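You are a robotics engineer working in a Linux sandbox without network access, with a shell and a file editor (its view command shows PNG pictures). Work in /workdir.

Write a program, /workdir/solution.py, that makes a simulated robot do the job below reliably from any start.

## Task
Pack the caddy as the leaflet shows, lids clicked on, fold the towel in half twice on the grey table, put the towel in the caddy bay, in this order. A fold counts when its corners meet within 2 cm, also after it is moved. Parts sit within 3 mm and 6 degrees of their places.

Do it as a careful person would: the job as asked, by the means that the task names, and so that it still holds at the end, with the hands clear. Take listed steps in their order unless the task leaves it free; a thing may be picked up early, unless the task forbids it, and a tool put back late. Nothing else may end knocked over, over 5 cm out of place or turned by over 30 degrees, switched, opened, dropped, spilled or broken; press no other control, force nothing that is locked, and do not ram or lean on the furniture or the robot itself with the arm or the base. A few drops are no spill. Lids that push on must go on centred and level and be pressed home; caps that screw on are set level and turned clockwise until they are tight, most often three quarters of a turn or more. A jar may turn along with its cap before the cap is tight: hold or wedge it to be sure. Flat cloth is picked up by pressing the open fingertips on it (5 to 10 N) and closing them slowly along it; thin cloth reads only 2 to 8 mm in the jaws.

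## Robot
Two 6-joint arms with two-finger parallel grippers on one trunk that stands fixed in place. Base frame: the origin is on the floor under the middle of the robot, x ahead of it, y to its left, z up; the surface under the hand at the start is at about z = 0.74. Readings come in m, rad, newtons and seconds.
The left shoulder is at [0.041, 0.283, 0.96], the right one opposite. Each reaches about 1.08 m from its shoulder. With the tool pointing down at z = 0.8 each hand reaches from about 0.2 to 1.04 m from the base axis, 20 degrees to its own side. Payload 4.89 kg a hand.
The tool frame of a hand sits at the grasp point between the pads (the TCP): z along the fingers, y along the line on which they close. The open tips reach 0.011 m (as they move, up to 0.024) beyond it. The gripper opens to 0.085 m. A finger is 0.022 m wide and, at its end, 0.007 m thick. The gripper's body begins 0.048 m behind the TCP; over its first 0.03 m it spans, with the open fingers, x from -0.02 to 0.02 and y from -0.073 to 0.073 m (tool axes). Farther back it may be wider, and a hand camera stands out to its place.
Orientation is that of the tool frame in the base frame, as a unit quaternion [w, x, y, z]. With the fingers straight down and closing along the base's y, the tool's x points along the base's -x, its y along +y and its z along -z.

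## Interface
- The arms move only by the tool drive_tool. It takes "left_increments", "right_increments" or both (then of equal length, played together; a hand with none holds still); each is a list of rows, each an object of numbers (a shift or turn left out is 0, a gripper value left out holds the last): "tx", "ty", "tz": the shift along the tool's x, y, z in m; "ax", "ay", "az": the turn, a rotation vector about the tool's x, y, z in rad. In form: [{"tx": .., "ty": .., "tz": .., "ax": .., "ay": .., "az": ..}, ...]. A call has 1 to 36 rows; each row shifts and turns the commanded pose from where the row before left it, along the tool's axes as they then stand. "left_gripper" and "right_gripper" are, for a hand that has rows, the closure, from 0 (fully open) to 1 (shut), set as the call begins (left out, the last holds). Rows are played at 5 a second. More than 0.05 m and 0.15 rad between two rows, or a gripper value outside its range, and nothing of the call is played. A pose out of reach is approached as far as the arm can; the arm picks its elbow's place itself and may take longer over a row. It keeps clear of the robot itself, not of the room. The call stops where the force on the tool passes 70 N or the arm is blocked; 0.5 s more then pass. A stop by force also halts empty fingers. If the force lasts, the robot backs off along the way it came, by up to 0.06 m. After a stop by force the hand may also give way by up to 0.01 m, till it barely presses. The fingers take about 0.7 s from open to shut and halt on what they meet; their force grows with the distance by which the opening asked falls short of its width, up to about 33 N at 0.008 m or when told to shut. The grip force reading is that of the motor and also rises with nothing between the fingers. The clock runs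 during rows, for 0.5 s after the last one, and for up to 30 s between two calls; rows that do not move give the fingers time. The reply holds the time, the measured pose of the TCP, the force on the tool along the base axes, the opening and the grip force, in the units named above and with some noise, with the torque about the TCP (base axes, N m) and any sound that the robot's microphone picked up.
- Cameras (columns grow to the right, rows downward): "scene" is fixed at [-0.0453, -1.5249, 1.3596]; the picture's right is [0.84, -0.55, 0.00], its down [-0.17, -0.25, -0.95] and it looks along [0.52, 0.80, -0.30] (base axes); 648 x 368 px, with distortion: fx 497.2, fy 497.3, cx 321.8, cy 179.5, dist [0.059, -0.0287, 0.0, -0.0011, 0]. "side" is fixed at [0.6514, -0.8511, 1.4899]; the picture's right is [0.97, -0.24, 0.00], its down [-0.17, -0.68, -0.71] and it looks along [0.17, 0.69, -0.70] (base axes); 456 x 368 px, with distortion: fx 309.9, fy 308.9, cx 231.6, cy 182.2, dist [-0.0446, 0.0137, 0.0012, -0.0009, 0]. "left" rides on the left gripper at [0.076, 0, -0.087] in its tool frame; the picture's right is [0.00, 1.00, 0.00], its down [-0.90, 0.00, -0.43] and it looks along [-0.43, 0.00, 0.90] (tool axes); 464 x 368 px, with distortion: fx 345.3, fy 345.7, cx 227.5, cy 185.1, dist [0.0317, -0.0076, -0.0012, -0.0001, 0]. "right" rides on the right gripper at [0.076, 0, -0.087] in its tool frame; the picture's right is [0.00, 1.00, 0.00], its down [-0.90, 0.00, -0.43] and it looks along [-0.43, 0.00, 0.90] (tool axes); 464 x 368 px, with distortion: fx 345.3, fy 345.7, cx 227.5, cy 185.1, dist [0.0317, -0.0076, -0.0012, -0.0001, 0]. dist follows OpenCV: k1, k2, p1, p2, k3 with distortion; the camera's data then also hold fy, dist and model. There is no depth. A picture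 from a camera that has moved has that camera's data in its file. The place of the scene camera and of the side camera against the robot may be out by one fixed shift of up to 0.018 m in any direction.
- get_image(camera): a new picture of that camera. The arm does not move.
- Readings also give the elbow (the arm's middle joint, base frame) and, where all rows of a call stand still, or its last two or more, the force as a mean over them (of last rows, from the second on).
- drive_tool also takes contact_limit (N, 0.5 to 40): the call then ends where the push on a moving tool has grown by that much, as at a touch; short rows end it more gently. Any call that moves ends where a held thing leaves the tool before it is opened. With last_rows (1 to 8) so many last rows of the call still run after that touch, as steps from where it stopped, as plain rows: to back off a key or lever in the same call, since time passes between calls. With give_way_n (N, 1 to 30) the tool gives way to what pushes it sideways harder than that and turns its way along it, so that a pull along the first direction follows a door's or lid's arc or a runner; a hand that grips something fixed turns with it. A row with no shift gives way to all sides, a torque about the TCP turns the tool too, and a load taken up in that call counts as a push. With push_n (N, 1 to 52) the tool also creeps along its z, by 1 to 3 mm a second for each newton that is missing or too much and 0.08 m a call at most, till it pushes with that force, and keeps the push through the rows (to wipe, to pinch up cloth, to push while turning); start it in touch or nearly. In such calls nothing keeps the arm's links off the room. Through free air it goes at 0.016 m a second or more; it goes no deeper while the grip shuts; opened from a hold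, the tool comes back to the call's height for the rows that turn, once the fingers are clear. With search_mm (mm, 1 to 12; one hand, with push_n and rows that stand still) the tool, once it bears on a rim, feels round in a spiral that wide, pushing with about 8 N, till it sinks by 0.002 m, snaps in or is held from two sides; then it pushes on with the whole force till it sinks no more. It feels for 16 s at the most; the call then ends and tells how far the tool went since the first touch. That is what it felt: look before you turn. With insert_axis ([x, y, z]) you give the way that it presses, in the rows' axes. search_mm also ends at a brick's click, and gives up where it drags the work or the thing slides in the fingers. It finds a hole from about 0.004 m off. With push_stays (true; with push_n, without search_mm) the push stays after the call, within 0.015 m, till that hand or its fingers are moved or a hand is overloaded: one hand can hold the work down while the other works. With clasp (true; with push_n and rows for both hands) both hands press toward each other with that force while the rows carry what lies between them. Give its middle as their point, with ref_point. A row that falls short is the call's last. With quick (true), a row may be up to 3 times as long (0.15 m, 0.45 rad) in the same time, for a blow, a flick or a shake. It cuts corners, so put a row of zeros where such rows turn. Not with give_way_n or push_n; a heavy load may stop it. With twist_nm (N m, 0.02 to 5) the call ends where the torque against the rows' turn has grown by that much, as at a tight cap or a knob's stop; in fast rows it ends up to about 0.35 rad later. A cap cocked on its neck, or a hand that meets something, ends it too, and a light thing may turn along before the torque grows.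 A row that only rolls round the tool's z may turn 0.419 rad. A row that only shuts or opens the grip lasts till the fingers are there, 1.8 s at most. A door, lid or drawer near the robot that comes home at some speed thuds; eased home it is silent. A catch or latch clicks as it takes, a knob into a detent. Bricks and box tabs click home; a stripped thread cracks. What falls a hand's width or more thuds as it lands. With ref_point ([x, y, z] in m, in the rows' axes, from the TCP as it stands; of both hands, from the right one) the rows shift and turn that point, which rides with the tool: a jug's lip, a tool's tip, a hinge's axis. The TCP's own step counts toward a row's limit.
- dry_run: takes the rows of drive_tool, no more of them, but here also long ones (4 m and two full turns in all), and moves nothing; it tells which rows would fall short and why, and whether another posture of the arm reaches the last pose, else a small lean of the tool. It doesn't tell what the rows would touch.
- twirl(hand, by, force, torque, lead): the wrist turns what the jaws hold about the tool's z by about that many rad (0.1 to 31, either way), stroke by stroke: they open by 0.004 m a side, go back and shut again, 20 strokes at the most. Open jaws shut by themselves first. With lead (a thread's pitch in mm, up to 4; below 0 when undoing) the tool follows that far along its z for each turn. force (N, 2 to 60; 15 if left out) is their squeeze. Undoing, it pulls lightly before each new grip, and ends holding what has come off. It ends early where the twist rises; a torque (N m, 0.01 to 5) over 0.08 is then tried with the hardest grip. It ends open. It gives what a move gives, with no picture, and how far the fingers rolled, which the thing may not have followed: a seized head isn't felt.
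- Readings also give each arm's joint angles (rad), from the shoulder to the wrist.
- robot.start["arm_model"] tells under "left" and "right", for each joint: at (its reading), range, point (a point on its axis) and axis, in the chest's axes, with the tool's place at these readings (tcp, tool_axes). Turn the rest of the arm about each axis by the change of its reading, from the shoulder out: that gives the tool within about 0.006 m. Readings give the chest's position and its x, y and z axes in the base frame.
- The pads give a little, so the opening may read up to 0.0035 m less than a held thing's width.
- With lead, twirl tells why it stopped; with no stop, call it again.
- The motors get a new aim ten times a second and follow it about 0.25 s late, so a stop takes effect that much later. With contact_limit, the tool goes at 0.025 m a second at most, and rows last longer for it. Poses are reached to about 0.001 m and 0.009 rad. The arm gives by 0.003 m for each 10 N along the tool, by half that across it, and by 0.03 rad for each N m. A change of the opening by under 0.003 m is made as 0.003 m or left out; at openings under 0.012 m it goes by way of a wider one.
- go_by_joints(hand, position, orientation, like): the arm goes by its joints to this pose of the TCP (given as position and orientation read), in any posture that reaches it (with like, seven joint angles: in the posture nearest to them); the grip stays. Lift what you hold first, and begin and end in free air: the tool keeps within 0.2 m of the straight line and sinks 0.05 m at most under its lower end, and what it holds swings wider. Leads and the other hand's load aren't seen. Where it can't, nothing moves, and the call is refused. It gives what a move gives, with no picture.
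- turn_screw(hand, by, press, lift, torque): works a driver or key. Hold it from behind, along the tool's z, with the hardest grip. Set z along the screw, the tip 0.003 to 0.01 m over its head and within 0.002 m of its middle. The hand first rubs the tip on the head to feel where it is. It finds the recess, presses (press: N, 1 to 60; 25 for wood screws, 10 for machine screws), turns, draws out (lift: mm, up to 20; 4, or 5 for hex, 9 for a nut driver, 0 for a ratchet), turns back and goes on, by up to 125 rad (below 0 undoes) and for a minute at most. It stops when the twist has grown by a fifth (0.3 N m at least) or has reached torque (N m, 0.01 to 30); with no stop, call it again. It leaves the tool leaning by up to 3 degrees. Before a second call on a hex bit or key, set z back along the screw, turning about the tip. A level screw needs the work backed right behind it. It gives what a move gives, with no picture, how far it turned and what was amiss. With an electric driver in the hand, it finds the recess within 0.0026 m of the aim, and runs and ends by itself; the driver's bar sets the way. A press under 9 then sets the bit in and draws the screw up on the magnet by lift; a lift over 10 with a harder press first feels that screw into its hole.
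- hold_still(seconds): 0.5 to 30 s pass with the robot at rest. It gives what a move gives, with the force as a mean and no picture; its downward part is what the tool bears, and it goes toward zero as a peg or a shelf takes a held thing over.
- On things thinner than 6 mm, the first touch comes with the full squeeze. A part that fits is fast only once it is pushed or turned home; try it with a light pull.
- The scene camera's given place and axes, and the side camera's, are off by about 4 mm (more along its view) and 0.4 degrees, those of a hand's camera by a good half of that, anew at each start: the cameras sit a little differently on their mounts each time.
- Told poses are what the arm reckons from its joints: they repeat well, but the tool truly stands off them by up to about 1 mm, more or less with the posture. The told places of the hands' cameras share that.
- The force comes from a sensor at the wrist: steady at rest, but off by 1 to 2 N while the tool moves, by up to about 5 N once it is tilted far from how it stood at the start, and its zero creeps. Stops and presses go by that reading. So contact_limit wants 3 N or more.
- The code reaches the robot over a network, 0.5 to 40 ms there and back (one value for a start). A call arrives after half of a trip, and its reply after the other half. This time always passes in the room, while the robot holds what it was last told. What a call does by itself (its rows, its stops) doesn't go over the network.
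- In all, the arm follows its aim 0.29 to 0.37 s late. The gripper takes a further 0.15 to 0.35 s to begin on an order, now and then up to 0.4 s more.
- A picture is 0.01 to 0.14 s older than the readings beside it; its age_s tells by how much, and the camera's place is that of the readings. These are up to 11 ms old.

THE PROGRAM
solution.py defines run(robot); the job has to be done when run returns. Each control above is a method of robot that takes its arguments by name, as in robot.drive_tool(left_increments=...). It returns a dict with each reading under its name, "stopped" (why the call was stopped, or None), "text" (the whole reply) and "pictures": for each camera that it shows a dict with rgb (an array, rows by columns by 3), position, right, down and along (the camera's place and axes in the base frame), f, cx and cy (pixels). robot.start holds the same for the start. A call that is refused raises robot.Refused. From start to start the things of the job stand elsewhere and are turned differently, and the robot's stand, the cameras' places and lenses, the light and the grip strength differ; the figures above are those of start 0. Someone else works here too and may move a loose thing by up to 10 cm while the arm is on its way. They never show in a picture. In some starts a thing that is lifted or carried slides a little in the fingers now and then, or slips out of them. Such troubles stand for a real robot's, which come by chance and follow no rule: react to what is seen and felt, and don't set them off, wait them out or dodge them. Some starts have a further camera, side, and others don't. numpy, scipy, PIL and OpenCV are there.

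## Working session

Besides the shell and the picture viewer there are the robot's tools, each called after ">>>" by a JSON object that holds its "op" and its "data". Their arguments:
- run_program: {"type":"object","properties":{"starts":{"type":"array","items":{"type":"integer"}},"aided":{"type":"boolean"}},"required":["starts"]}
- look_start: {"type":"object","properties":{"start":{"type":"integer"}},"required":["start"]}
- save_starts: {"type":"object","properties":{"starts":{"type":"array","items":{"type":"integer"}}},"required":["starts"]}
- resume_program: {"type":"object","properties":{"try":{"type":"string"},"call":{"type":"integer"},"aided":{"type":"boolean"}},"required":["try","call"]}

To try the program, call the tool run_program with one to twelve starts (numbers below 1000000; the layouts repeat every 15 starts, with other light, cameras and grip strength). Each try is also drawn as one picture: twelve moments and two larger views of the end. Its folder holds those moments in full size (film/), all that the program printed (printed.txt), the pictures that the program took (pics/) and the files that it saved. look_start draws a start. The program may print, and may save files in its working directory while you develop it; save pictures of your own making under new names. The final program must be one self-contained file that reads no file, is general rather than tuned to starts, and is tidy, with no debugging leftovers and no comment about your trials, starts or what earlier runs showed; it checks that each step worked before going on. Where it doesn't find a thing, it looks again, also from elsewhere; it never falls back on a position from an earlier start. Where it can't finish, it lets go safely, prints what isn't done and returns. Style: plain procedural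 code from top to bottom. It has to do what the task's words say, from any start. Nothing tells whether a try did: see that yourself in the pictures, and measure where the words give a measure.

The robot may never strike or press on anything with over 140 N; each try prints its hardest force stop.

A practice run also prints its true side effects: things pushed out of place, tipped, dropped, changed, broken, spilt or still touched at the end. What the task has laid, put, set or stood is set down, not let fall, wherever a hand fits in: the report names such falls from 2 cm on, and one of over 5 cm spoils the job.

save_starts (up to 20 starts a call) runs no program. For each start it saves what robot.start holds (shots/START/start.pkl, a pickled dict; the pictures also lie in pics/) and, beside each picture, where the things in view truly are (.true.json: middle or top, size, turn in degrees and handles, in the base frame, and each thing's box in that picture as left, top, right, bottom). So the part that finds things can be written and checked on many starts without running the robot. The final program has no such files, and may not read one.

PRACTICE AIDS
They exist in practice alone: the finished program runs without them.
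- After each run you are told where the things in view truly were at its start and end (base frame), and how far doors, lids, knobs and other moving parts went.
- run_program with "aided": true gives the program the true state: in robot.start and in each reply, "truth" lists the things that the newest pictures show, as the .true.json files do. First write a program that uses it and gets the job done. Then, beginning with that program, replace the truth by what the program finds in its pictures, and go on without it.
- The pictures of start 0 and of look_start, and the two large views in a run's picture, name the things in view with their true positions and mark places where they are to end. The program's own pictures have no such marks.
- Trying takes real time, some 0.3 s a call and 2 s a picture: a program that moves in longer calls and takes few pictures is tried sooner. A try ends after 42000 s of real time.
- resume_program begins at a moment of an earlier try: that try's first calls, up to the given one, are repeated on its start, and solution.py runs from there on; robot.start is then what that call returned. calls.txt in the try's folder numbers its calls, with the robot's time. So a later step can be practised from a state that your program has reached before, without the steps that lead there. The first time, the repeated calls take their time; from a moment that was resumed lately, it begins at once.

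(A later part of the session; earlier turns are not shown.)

```bash
cd /workdir && cat src/c_vision.py
```

```text
# ---------------------------------------------------------------- seeing

def make_view(picture, hand, pose, opening):
    """A picture without distortion or colour cast, with its camera and what the fingers hide."""
    lens = np.array([[picture["f"], 0, picture["cx"]], [0, picture.get("fy", picture["f"]), picture["cy"]],
                     [0, 0, 1.0]])
    size = picture["rgb"].shape[1::-1]
    maps = cv2.initUndistortRectifyMap(lens, np.array(picture.get("dist", np.zeros(5)), float), None, lens,
                                       size, cv2.CV_32FC1)
    rgb = cv2.remap(picture["rgb"].astype(np.float32), *maps, cv2.INTER_CUBIC, borderMode=cv2.BORDER_REPLICATE)
    view = {"hand": hand, "lens": lens, "size": size, "position": np.array(picture["position"], float),
            "axes": np.array([picture["right"], picture["down"], picture["along"]], float)}
    view["clear"] = np.zeros(size[::-1], np.uint8)
    view["clear"][3:-3, 3:-3] = 1
    for side in (-1, 1):
        finger = [(x * half, side * (opening / 2 + y), tip_reach(opening) + z) for x in (-1, 1)
                  for half, y, z in ((0.013, -0.002, 0.001), (0.013, 0.009, 0.001), (0.014, 0.021, -0.025),
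                                     (0.018, 0.062 - opening / 3, -0.06), (0.013, -0.003, -0.06))]
        corners = project(view, pose[:3] + np.array(finger) @ tool_axes(pose).T)
        cv2.fillConvexPoly(view["clear"], cv2.convexHull(corners.astype(np.int32)), 0)
    if hand not in state["white"]:
        pixels = cv2.blur(rgb, (5, 5))[view["clear"] > 0]
        top = pixels.max(1)
        grey = np.median(pixels[(pixels.min(1) > 0.78 * top) & (top > 50) & (top < 235)], axis=0)
        state["white"][hand] = (grey / grey.mean()).astype(np.float32)
    view["rgb"] = np.maximum(rgb, 0) / state["white"][hand]
    view["grey"] = view["rgb"].mean(2)
    view["hsv"] = cv2.cvtColor(cv2.GaussianBlur(view["rgb"], (0, 0), 0.8), cv2.COLOR_RGB2HSV)
    return view


def look(hand):
    picture = state["robot"].get_image(camera=hand)["pictures"][hand]
    return make_view(picture, hand, pose_of(hand), float(reading(hand, "opening")))


def camera(view):
    """Position and axes of the view's camera, put right by what is known of its mount."""
    mount = state["mount"][view["hand"]]
    return view["position"] + mount[:3] @ view["axes"], Rotation.from_rotvec(mount[3:]).as_matrix() @ view["axes"]


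def project(view, points):
    position, axes = camera(view)
    seen = (np.asarray(points, float) - position) @ (view["lens"] @ axes).T
    return seen[..., :2] / np.maximum(seen[..., 2:], 0.01)


def on_level(view, pixels, z):
    """Where the lines of sight through pixels meet the level plane at height z."""
    position, axes = camera(view)
    pixels = np.asarray(pixels, float)
    sight = np.concatenate([pixels, np.ones_like(pixels[..., :1])], -1) @ np.linalg.inv(view["lens"] @ axes).T
    return (position + sight * (z - position[2]) / np.minimum(sight[..., 2:], -1e-6))[..., :2]


def sample(image, pixels):
    pixels = np.asarray(pixels, np.float32)
    flat = pixels.reshape(-1, pixels.shape[-2], 2)
    values = cv2.remap(image.astype(np.float32), flat[..., 0], flat[..., 1], cv2.INTER_LINEAR)
    return values.reshape(pixels.shape[:-1] + image.shape[2:])


def plan_grid(middle, half_x, half_y, cell):
    """Table points as a picture: x grows with the row and y with the column."""
    xs, ys = (np.arange(-half, half, cell) for half in (half_x, half_y))
    return np.stack(np.meshgrid(xs + middle[0], ys + middle[1], indexing="ij"), -1)


def plan_view(view, image, grid, z):
    return sample(image, project(view, np.dstack([grid, np.full(grid.shape[:2], z)])))


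def painted(view, colour, faint=False):
    """The mask of a colour; a faint one also counts where a sheen washes it out."""
    hue, tolerance, least, most = PAINT[colour]
    h, s, v = cv2.split(view["hsv"])
    return ((np.abs(wrapped(h - hue, 360)) < tolerance + 4 * faint) & (s > least * (1 - 0.4 * faint)) & (s <= most)
            & (v > 14) & (view["clear"] > 0)).astype(np.uint8)


def tint(view, colour):
    """How much of a colour each pixel has, in a measure that mixes evenly across a blurred edge."""
    pure = cv2.cvtColor(np.array([[[PAINT[colour][0], 1, 1]]], np.float32), cv2.COLOR_HSV2RGB)[0, 0]
    return view["rgb"] @ unit(pure - pure.mean())


def blobs(mask, least):
    """The pixels (column, row) of each patch of a mask, the largest first."""
    count, labels, stats, _ = cv2.connectedComponentsWithStats(mask.astype(np.uint8))
    order = sorted(range(1, count), key=lambda k: -stats[k, cv2.CC_STAT_AREA])
    return [np.argwhere(labels == k)[:, ::-1] for k in order if stats[k, cv2.CC_STAT_AREA] >= least]


def disc_mean(image, radius):
    reach = int(np.ceil(radius))
    disc = (np.hypot(*np.mgrid[-reach:reach + 1, -reach:reach + 1]) <= radius).astype(np.float32)
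    return cv2.filter2D(image.astype(np.float32), -1, disc / disc.sum(), borderType=cv2.BORDER_CONSTANT)


# A shape is a list of convex parts; each part is given by the closed loops that span it.

def loop(corners, spacing):
    corners = np.array(corners, float)
    return np.concatenate([np.linspace(a, b, max(1, int(length(b - a) / spacing)), endpoint=False)
                           for a, b in zip(corners, np.roll(corners, -1, 0))])


def box_part(x0, x1, y0, y1, heights, spacing):
    return [loop([(x0, y0, z), (x1, y0, z), (x1, y1, z), (x0, y1, z)], spacing) for z in heights]


def round_shape(profile):
    angles = np.arange(60) * np.pi / 30
    rings = [np.c_[radius * heading(angles).T, np.full(60, z)] for radius, z in profile]
    return [[a, b] for a, b in zip(rings, rings[1:])]


def caddy_shape():
    return [box_part(-0.096, 0.1, -0.1375, 0.1375, (TABLE, BAY_TOP), 0.005),
            box_part(0.094, 0.165, -0.1375, 0.1375, (TABLE, ROW_TOP), 0.005),
            box_part(-0.064, 0.0134, -0.1925, -0.135, (TABLE, TABLE + 0.0125), 0.005)]


def bottle_shape(foot):
    profile = [(0.028, z) for z in np.arange(0.003, 0.065, 0.01)]
    profile += [(0.027, 0.072), (0.025, 0.087), (0.027, 0.102), (0.028, 0.112), (NECK / 2, 0.124),
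                (NECK / 2, 0.132), (NECK / 2, BOTTLE_HEIGHT)]
    return round_shape([(radius, foot + z) for radius, z in profile])


def lid_shape(foot):
    return round_shape([(LID_WIDTH / 2, foot), (LID_WIDTH / 2, foot + LID_HEIGHT - 0.001)])


def display_shape(foot):
    return [box_part(DISPLAY_X - 0.0083, DISPLAY_X + 0.0083, -0.0174, 0.0174, [foot + WATCH_HEIGHT], 0.001)]


def divider_shape(foot):
    """The bright upper edge of a divider: its top and the two bevels."""
    edge = [(-0.0315, 0.056), (-0.0157, DIVIDER_HEIGHT), (0.0157, DIVIDER_HEIGHT), (0.0315, 0.056)]
    return [[loop([(x0, -0.0015, foot + z0), (x1, -0.0015, foot + z1), (x1, 0.0015, foot + z1),
                   (x0, 0.0015, foot + z0)], 0.0007)] for (x0, z0), (x1, z1) in zip(edge, edge[1:])]


def outline(view, shape, place):
    """The points of a shape on its outline in a view, and the outward direction there."""
    fine = 3
    filled = np.zeros((view["size"][1] * fine, view["size"][0] * fine), np.uint8)
    points, ahead = [], []
    for part in shape:
        corners = (project(view, placed(place, np.concatenate(part))) + 0.5) * fine - 0.5
        cv2.fillConvexPoly(filled, cv2.convexHull(np.round(corners * 16).astype(np.int32)), 1, shift=4)
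        for ring in part:
            points.append((ring + np.roll(ring, -1, 0)) / 2)
            ahead.append(np.roll(ring, -1, 0))
    points, ahead = np.concatenate(points), np.concatenate(ahead)
    pixels = project(view, placed(place, points))
    normals = unit(project(view, placed(place, ahead)) - pixels)[:, ::-1] * [1, -1]
    outer, inner = (sample(filled, (pixels + way * 0.7 * normals + 0.5) * fine - 0.5) > 0.5 for way in (1, -1))
    normals[outer] *= -1
    keep = (outer != inner) & (sample(view["clear"], pixels) > 0.99)
    return points[keep], pixels[keep], normals[keep]


def find_edges(view, colour, pixels, normals, search):
    """How far out along each normal the thing ends, in pixels; not a number where that isn't seen.

    The thing is known by its colour or by being "light" or "dark" against what is around it.
    """
    steps = np.arange(-search - 2, search + 2.01, 0.5)
    lines = pixels[:, None] + steps[:, None] * normals[:, None]
    image = tint(view, colour) if colour in PAINT else view["grey"] * (1 if colour == "light" else -1)
    profile = sample(cv2.GaussianBlur(image, (0, 0), 0.7), lines)
    fall = (profile[:, :-2] - profile[:, 2:]) * (sample(view["clear"], lines)[:, 1:-1] > 0.99)
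    if colour in PAINT:
        inside, outside = (sample(painted(view, colour, way < 0 and colour in COLOURS),
                                  lines[:, 1:-1] + way * 2.5 * normals[:, None]) for way in (-1, 1))
        allowed = (inside > 0.5) & (outside < 0.5)
    else:
        allowed = np.ones(fall.shape, bool)
    allowed[:, :2] = allowed[:, -2:] = False
    rows = np.arange(len(pixels))
    best = np.clip(np.argmax(fall * allowed, 1), 1, fall.shape[1] - 2)
    before, peak, after = (fall[rows, best + k] for k in (-1, 0, 1))
    offsets = steps[best + 1] + 0.25 * (after - before) / np.maximum(2 * peak - before - after, 1e-6)
    good = allowed[rows, best] & (peak >= np.maximum(before, after)) & (peak > (1.5 if colour in PAINT else 3.0))
    return np.where(good, offsets - 0.3 * (colour in PAINT), np.nan)


def fit(views, shape, colour, place, searches=(12, 5, 2.5), free="xyh"):
    """Fit a shape's outline to the edges in views.

    What may change: x, y, the heading (h), the height (z) and the mount of the views' camera (m).
    Gives the place, the change of height and the share of the outline that lies on an edge.
    """
    hand = views[0]["hand"]
    values = np.array([*place, 0.0, *state["mount"][hand]])
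    chosen = np.array([name in free for name in "xyhzmmmmmm"])
    expected = np.array([0.05, 0.05, 0.3, 0.02, 0.003, 0.003, 0.003, 0.006, 0.006, 0.006])
    centre = np.array([*place, 0.0, *np.zeros(6)])
    share = 0.0

    def misses(trial, marks):
        values[chosen] = trial
        state["mount"][hand] = values[4:].copy()
        return np.concatenate([((project(view, placed(values, points + [0, 0, values[3]])) - edges) * normals).sum(1)
                               for view, points, edges, normals in marks] + [((values - centre) / expected)[chosen]])

    for search in searches:
        marks, total = [], 0
        lifted = [[ring + [0, 0, values[3]] for ring in part] for part in shape]
        for view in views:
            points, pixels, normals = outline(view, lifted, values)
            if len(points) < 10:
                continue
            offsets = find_edges(view, colour, pixels, normals, search)
            seen = ~np.isnan(offsets)
            total += len(points)
            marks.append((view, points[seen] - [0, 0, values[3]], (pixels + offsets[:, None] * normals)[seen],
                          normals[seen]))
        if sum(len(mark[1]) for mark in marks) < 12:
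            return values[:3], values[3], 0.0
        best = least_squares(misses, values[chosen], args=(marks,), loss="cauchy", f_scale=search / 4,
                             x_scale=expected[chosen], max_nfev=25).x
        share = np.sum(np.abs(misses(best, marks)[:-chosen.sum()]) < 1.5) / total
    return values[:3], values[3], share


# ---------------------------------------------------------------- finding the things

def table_grid(cell):
    return plan_grid((0.87, -0.12), 0.3, 0.78, cell)


def compartment(colour, aside=(0.0, 0.0)):
    """The place of a bottle in the caddy's row."""
    y = (1.5 - state["order"].index(colour)) * PITCH
    return np.array([*placed(state["caddy"], np.add((ROW_X, y), aside)), state["caddy"][2]])


def ground(point):
    """The height of the table, or of the caddy's floor, at a point."""
    point = relative(state["caddy"], point)
    inside = np.all(np.abs(point - (0.034, 0.0)) < (0.129, 0.136)) or np.all(np.abs(point - POCKET) < (0.036, 0.027))
    return CADDY_FLOOR if inside else TABLE


def under_leaflet(points, margin=0.0):
    """Which table points lie under or behind the leaflet, whose pictures look like the parts."""
    behind, aside = np.moveaxis(relative(state["leaflet"], points), -1, 0)
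    return (behind > -margin) & (np.abs(aside) < 0.27)


def caddy_only(view):
    """The view without the bottles and lids that may stand before the caddy's outline."""
    covered = cv2.dilate(sum(painted(view, colour) for colour in COLOURS), np.ones((13, 13), np.uint8))
    return {**view, "clear": view["clear"] * (covered == 0)}


def past(view, solids):
    """The view without what solids, each given by its corners, hide in it."""
    clear = view["clear"].copy()
    for corners in solids:
        cv2.fillConvexPoly(clear, cv2.convexHull(np.clip(project(view, corners), -9999, 9999).astype(np.int32)), 0)
    return {**view, "clear": clear}


def past_bottles(view):
    """The view without what the bottles, where they are known, hide in it."""
    solids = []
    for thing in BOTTLES:
        place = compartment(thing[1]) if thing in state["stowed"] else state["loose"].get(thing)
        if place is not None:
            top = LID_SEAT + LID_HEIGHT if ("lid", thing[1]) in state["stowed"] else CADDY_FLOOR + BOTTLE_HEIGHT
            solids.append(placed(place, np.concatenate(round_shape([(0.032, TABLE), (0.032, top)])[0])))
    return past(view, solids)


def find_step(view, place, half_x, half_y):
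    """How strongly the table plane turns lighter along a line across a place's heading, and where that line is."""
    grid = placed(place, plan_grid((0.0, 0.0), half_x, half_y, 0.0005))
    grey, clear = (plan_view(view, image, grid, TABLE) for image in (view["grey"], view["clear"]))
    steps = np.median(np.log((grey[6:] + 8) / (grey[:-6] + 8)) * (clear[6:] * clear[:-6] > 0.99), 1)
    return steps.max(), *grid[3 + np.argmax(steps), grid.shape[1] // 2], place[2]


def find_table_edge(view):
    """The x of the table's near edge, where the dark floor ends in a view from over the table."""
    return find_step(view, (*(state["caddy"][:2] - (0.2, 0.0)), 0.0), 0.1, 0.2)[1]


def find_leaflet(view):
    """The middle of the leaflet's white lower edge behind the rack, heading away from the robot."""
    middle = state["rack"][:2] + (0.105, -0.075)
    step, *place = max(find_step(view, (*middle, angle), 0.04, 0.13) for angle in np.arange(-8, 9) * DEGREE)
    return np.array(place) if step > 0.12 else None


def find_caddy(view):
    """The caddy's place: blue just inside its outline and not just outside."""
    view, grid, guesses = caddy_only(view), table_grid(0.005), []
    blue, clear = (plan_view(view, image, grid, TABLE + 0.03) for image in (painted(view, "blue"), view["clear"]))
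    for angle in np.arange(-30, 31, 4) * DEGREE:
        points = relative((0.0, 0.0, angle), plan_grid((0.0, 0.0), 0.25, 0.25, 0.005))
        outside = (np.abs(points - (0.0345, 0.0)) - (0.1305, 0.1375)).max(-1)
        scores = cv2.filter2D(2 * blue - clear, -1, -np.sign(outside) * (np.abs(outside) < 0.03),
                              borderType=cv2.BORDER_CONSTANT)
        guesses.append((scores.max(), *grid[np.unravel_index(np.argmax(scores), scores.shape)], angle))
    place, _, share = fit([view], caddy_shape(), "blue", max(guesses)[1:], (16, 10, 5, 2.5))
    return place if share > 0.55 and len(outline(view, caddy_shape(), place)[0]) > 80 else None


def round_part(kind, foot):
    return bottle_shape(foot) if kind == "bottle" else lid_shape(foot)


def find_round(views, kind, colour):
    """The place of the upright bottle of a colour, or of its lid outside the caddy's bottle row."""
    cell = 0.003
    grid = table_grid(cell)
    views = [past_bottles(view) if kind == "lid" else view for view in views]
    inside, seen, around = np.zeros((3, *grid.shape[:2]))
    for view in views:
        mask = painted(view, colour)
        for z in ((0.015, 0.045, 0.075, 0.11, 0.135) if kind == "bottle" else (0.01,)):
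            paint, clear = (plan_view(view, image, grid, TABLE + z) for image in (mask, view["clear"]))
            inside += disc_mean(paint, 0.022 / cell)
            seen += disc_mean(clear, 0.022 / cell)
            if kind == "lid":
                around += (25 * disc_mean(paint, 0.04 / cell) - 16 * disc_mean(paint, 0.032 / cell)) / 9
    score = (inside - 2 * around) / (seen + (1.0 if kind == "bottle" else 0.2))
    if kind == "lid":
        score[np.all(np.abs(relative(state["caddy"], grid) - (ROW_X, 0.0)) < (0.05, 0.15), axis=-1)] = 0
    score[under_leaflet(grid)] = 0
    for _ in range(3):
        point = grid[np.unravel_index(np.argmax(score), score.shape)]
        if score.max() < 0.4:
            break
        score[length(grid - point) < 0.03] = 0
        shape = round_part(kind, ground(point))
        for view in sorted(views, key=lambda view: -len(outline(view, shape, (*point, 0.0))[0])):
            place, _, share = fit([view], shape, colour, (*point, 0.0), (8, 4, 2.5), "xy")
            if share > 0.5 and length(place[:2] - point) < 0.015:
                return place
    return None


def find_watch(view, foot=TABLE):
    """The stopwatch's place, heading toward its buttons: a light display off the middle of a black case."""
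    view, grid = past_bottles(view), table_grid(0.0015)
    grey, clear = (plan_view(view, image, grid, foot + WATCH_HEIGHT) for image in (view["grey"], view["clear"]))
    red = plan_view(view, tint(view, "red") * painted(view, "red"), grid, foot + WATCH_HEIGHT / 2)
    dark = cv2.morphologyEx(grey, cv2.MORPH_OPEN, cv2.getStructuringElement(cv2.MORPH_ELLIPSE, (15, 15)))
    found = []
    for patch in blobs((grey > 1.7 * dark + 12) & (clear > 0.99) & ~under_leaflet(grid), 130):
        middle, sides, angle = cv2.minAreaRect(grid[patch[:, 1], patch[:, 0]].astype(np.float32))
        if not (0.028 < max(sides) < 0.042 and 0.011 < min(sides) < 0.024) or clear[length(grid - middle) < 0.035].mean() < 0.9:
            continue
        angle = angle * DEGREE + (np.pi / 2 if sides[0] > sides[1] else 0.0)
        signs = []
        for way in (angle, angle + np.pi):
            ahead, aside = np.moveaxis(relative((*middle, way), grid), -1, 0)
            buttons = np.hypot(ahead - 0.024, np.abs(aside) - 0.0105) < 0.005
            beyond_case = (np.abs(ahead - 0.034) < 0.004) & (np.abs(aside) < 0.01)
            signs.append(red[buttons].max(initial=0) + grey[beyond_case].sum() / 70)
        angle += np.pi * np.argmax(signs)
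        place, _, share = fit([view], display_shape(foot), "light",
                              (*(middle - DISPLAY_X * heading(angle)), wrapped(angle)), (4, 2.5))
        if share > 0.7:
            found.append((max(signs) - min(signs), place))
    return max(found, key=lambda item: item[0])[1] if found else None


def find_rack(view):
    """The place of the wooden rack behind the caddy, heading along its grooves."""
    grid = table_grid(0.002)
    wood = plan_view(view, painted(view, "brown"), grid, TABLE + 0.015) > 0.5
    wood = cv2.morphologyEx(wood.astype(np.uint8), cv2.MORPH_CLOSE, np.ones((9, 9), np.uint8))
    for patch in blobs(cv2.morphologyEx(wood, cv2.MORPH_OPEN, np.ones((9, 9), np.uint8)), 400):
        middle, sides, angle = cv2.minAreaRect(grid[patch[:, 1], patch[:, 0]].astype(np.float32))
        if 0.06 < max(sides) < 0.13 and 0.025 < min(sides) < 0.07:
            return np.array([*middle, wrapped(angle * DEGREE + (np.pi / 2 if sides[0] > sides[1] else 0.0), np.pi)])
    return None


def find_dividers(view, rack):
    """The places of the dividers in a view along the rack: thin light edges of a known course."""
    xs = np.linspace(-0.03, 0.03, 21)
    course = np.c_[xs, 0 * xs, CADDY_FLOOR + DIVIDER_HEIGHT - np.maximum(np.abs(xs) - 0.0157, 0) * 1.27]
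    grid = plan_grid((0.0, 0.0), 0.036, 0.06, 0.001)
    grey = cv2.GaussianBlur(view["grey"], (0, 0), 1.0)
    angles = rack[2] + np.arange(-12, 13, 3) * DEGREE
    scores = []
    for angle in angles:
        points = np.pad(placed(rack, grid), ((0, 0), (0, 0), (0, 1)))[:, :, None] + placed((0, 0, angle), course)
        across = np.array([*(0.0035 * heading(angle + np.pi / 2)), 0.0])
        edge, *flanks = (sample(grey, project(view, points + side * across)) for side in (0, -1, 1))
        scores.append(np.tanh(5 * (edge / (np.maximum(*flanks) + 1) - 1)).mean(-1))
    scores, found = np.array(scores), []
    for _ in range(3):
        k, row, column = np.unravel_index(np.argmax(scores), scores.shape)
        if scores[k, row, column] < 0.25:
            break
        scores[:, np.abs(grid[..., 1] - grid[row, column, 1]) < 0.025] = 0
        place, _, share = fit([view], divider_shape(CADDY_FLOOR), "light", (*placed(rack, grid[row, column]), angles[k]),
                              (3, 2, 1.5))
        if share > 0.5:
            found.append(place)
    return sorted(found, key=lambda place: place[1])


def towel_plan(view, cell, z=TABLE + 0.005):
    """A plan of the table, and in it the mask of the towel and of what the view shows."""
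    grid = plan_grid((0.8, 0.0), 0.35, 0.7, cell)
    mask = painted(view, "pink") & ((view["hsv"][..., 1] < 0.62) | (painted(view, "red") == 0))
    cloth, clear = (plan_view(view, image, grid, z) for image in (mask, view["clear"]))
    return grid, cv2.morphologyEx((cloth > 0.5).astype(np.uint8), cv2.MORPH_OPEN, np.ones((3, 3), np.uint8)), clear > 0.99


def find_towel(view, cell):
    """Points all over the towel."""
    grid, cloth, _ = towel_plan(view, cell)
    patches = blobs(cloth, 0.008 / cell ** 2)
    return grid[patches[0][:, 1], patches[0][:, 0]] if patches else None


def towel_outline(view, z=TABLE + 0.005):
    """The towel's outline, anticlockwise in steps of a millimetre, and which of its points are truly seen."""
    grid, cloth, clear = towel_plan(view, 0.001, z)
    contours = cv2.findContours(cloth, cv2.RETR_EXTERNAL, cv2.CHAIN_APPROX_NONE)[0]
    contour = max(contours, key=cv2.contourArea, default=None)
    if contour is None or cv2.contourArea(contour) < 600:
        raise Trouble("can't see the towel")
    columns, rows = contour[:, 0].T
    points = uniform_filter1d(grid[rows, columns], 3, axis=0, mode="wrap")
    seen = cv2.erode(clear.astype(np.uint8), np.ones((7, 7), np.uint8))[rows, columns] > 0
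    gone = np.concatenate([[0.0], np.cumsum(length(np.diff(points, axis=0)))])
    index = np.searchsorted(gone, np.arange(0.0, gone[-1], 0.001))
    return points[index], seen[index]


def towel_corners(points, seen, span=40):
    """The outward corners of an outline: the tip, the two edges' ways from it, its angle and its crookedness."""
    before, after = np.roll(points, span // 2, 0) - points, np.roll(points, -(span // 2), 0) - points
    angles = (bearing(before.T) - bearing(after.T)) % (2 * np.pi)
    corners = []
    for k in np.flatnonzero((angles < 135 * DEGREE) & (angles <= minimum_filter1d(angles, span, mode="wrap"))):
        sides = [np.take(np.arange(len(points)), k + way * np.arange(6, span), mode="wrap") for way in (1, -1)]
        sides = [points[side[seen[side]]] for side in sides]
        if not seen[k] or min(map(len, sides)) < 12:
            continue
        lines = [np.linalg.svd(side - side.mean(0), full_matrices=False) for side in sides]
        ways = np.array([axes[0] * np.sign(axes[0] @ (side.mean(0) - points[k])) for side, (_, _, axes) in zip(sides, lines)])
        normals = np.array([axes[1] for _, _, axes in lines])
        tip = np.linalg.lstsq(normals, [normal @ side.mean(0) for normal, side in zip(normals, sides)], rcond=None)[0]
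        corners.append({"tip": tip if length(tip - points[k]) < 0.006 else points[k], "ways": ways,
                        "angle": np.arccos(np.clip(ways[0] @ ways[1], -1, 1)), "index": k,
                        "crooked": max(spread[1] for _, spread, _ in lines) / np.sqrt(span) + length(tip - points[k]) / 5})
    return corners


def square_corner(points, seen, way, reach=0.066):
    """Where two edges of an outline meet, toward a diagonal way; the tip itself may curl and isn't used."""
    offsets = np.abs(points - points[np.argmax(points @ way)])
    edges = [seen & (offsets[:, k] < 0.45 * reach) & (np.abs(offsets[:, 1 - k] / reach - 0.7) < 0.3) for k in (0, 1)]
    if not all(edge.any() for edge in edges):
        raise Trouble("a corner of the towel isn't square")
    return np.array([np.median(points[edge, k]) for k, edge in enumerate(edges)])


def ledge(view, corner, along, inward):
    """How far lower layers of the folded towel stand out under the top one, along an edge from its outline's corner."""
    light, cloth = np.log(cv2.GaussianBlur(view["grey"], (0, 0), 0.7) + 8), painted(view, "pink")
    depths, runs = np.arange(0.0, 0.04, 0.0005), np.arange(0.0, 0.038, 0.001)[:, None, None]
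    widest = 0.0
    for slant in np.arange(-0.2, 0.21, 0.025):
        points = corner + (0.022 + runs) * along + (depths[:, None] + slant * runs) * inward
        profile, inside = (plan_view(view, image, points, TABLE + 5 * LAYER) for image in (light, cloth))
        lines = np.abs(np.median(2 * profile[:, 3:-3] - profile[:, :-6] - profile[:, 6:], axis=0)) * inside[:, :-6].min(0)
        widest = max(widest, (depths[3:-3][lines > 0.04] - 0.0045).max(initial=0.0))
    return widest


def read_leaflet(view):
    """The colours of the four round bottle tops in the leaflet's plan, from the robot's left."""
    blue = painted(view, "blue") | (view["grey"] < 0.45 * np.percentile(view["grey"], 90))
    spots = []
    for colour in COLOURS:
        hue, tolerance = PAINT[colour][:2]
        h, s, _ = cv2.split(view["hsv"])
        for patch in blobs((np.abs(wrapped(h - hue, 360)) < tolerance + 2) & (s > 0.45) & (view["clear"] > 0), 50):
            middle, radius = cv2.minEnclosingCircle(patch.astype(np.float32))
            ring = np.array(middle) + (1.2 * radius + 1) * heading(np.arange(24) * np.pi / 12).T
            if len(patch) > 0.55 * np.pi * radius ** 2 and sample(blue, ring).mean() > 0.5:
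                spots.append((colour, np.array(middle), radius))
    for _, middle, radius in spots:
        row = [(on_level(view, pixel, TABLE)[1], colour) for colour, pixel, _ in spots
               if length(pixel - middle) < 9.5 * radius and abs(pixel[1] - middle[1]) < 1.5 * radius]
        if sorted(colour for _, colour in row) == sorted(COLOURS):
            return [colour for _, colour in sorted(row, reverse=True)]
    return None
```

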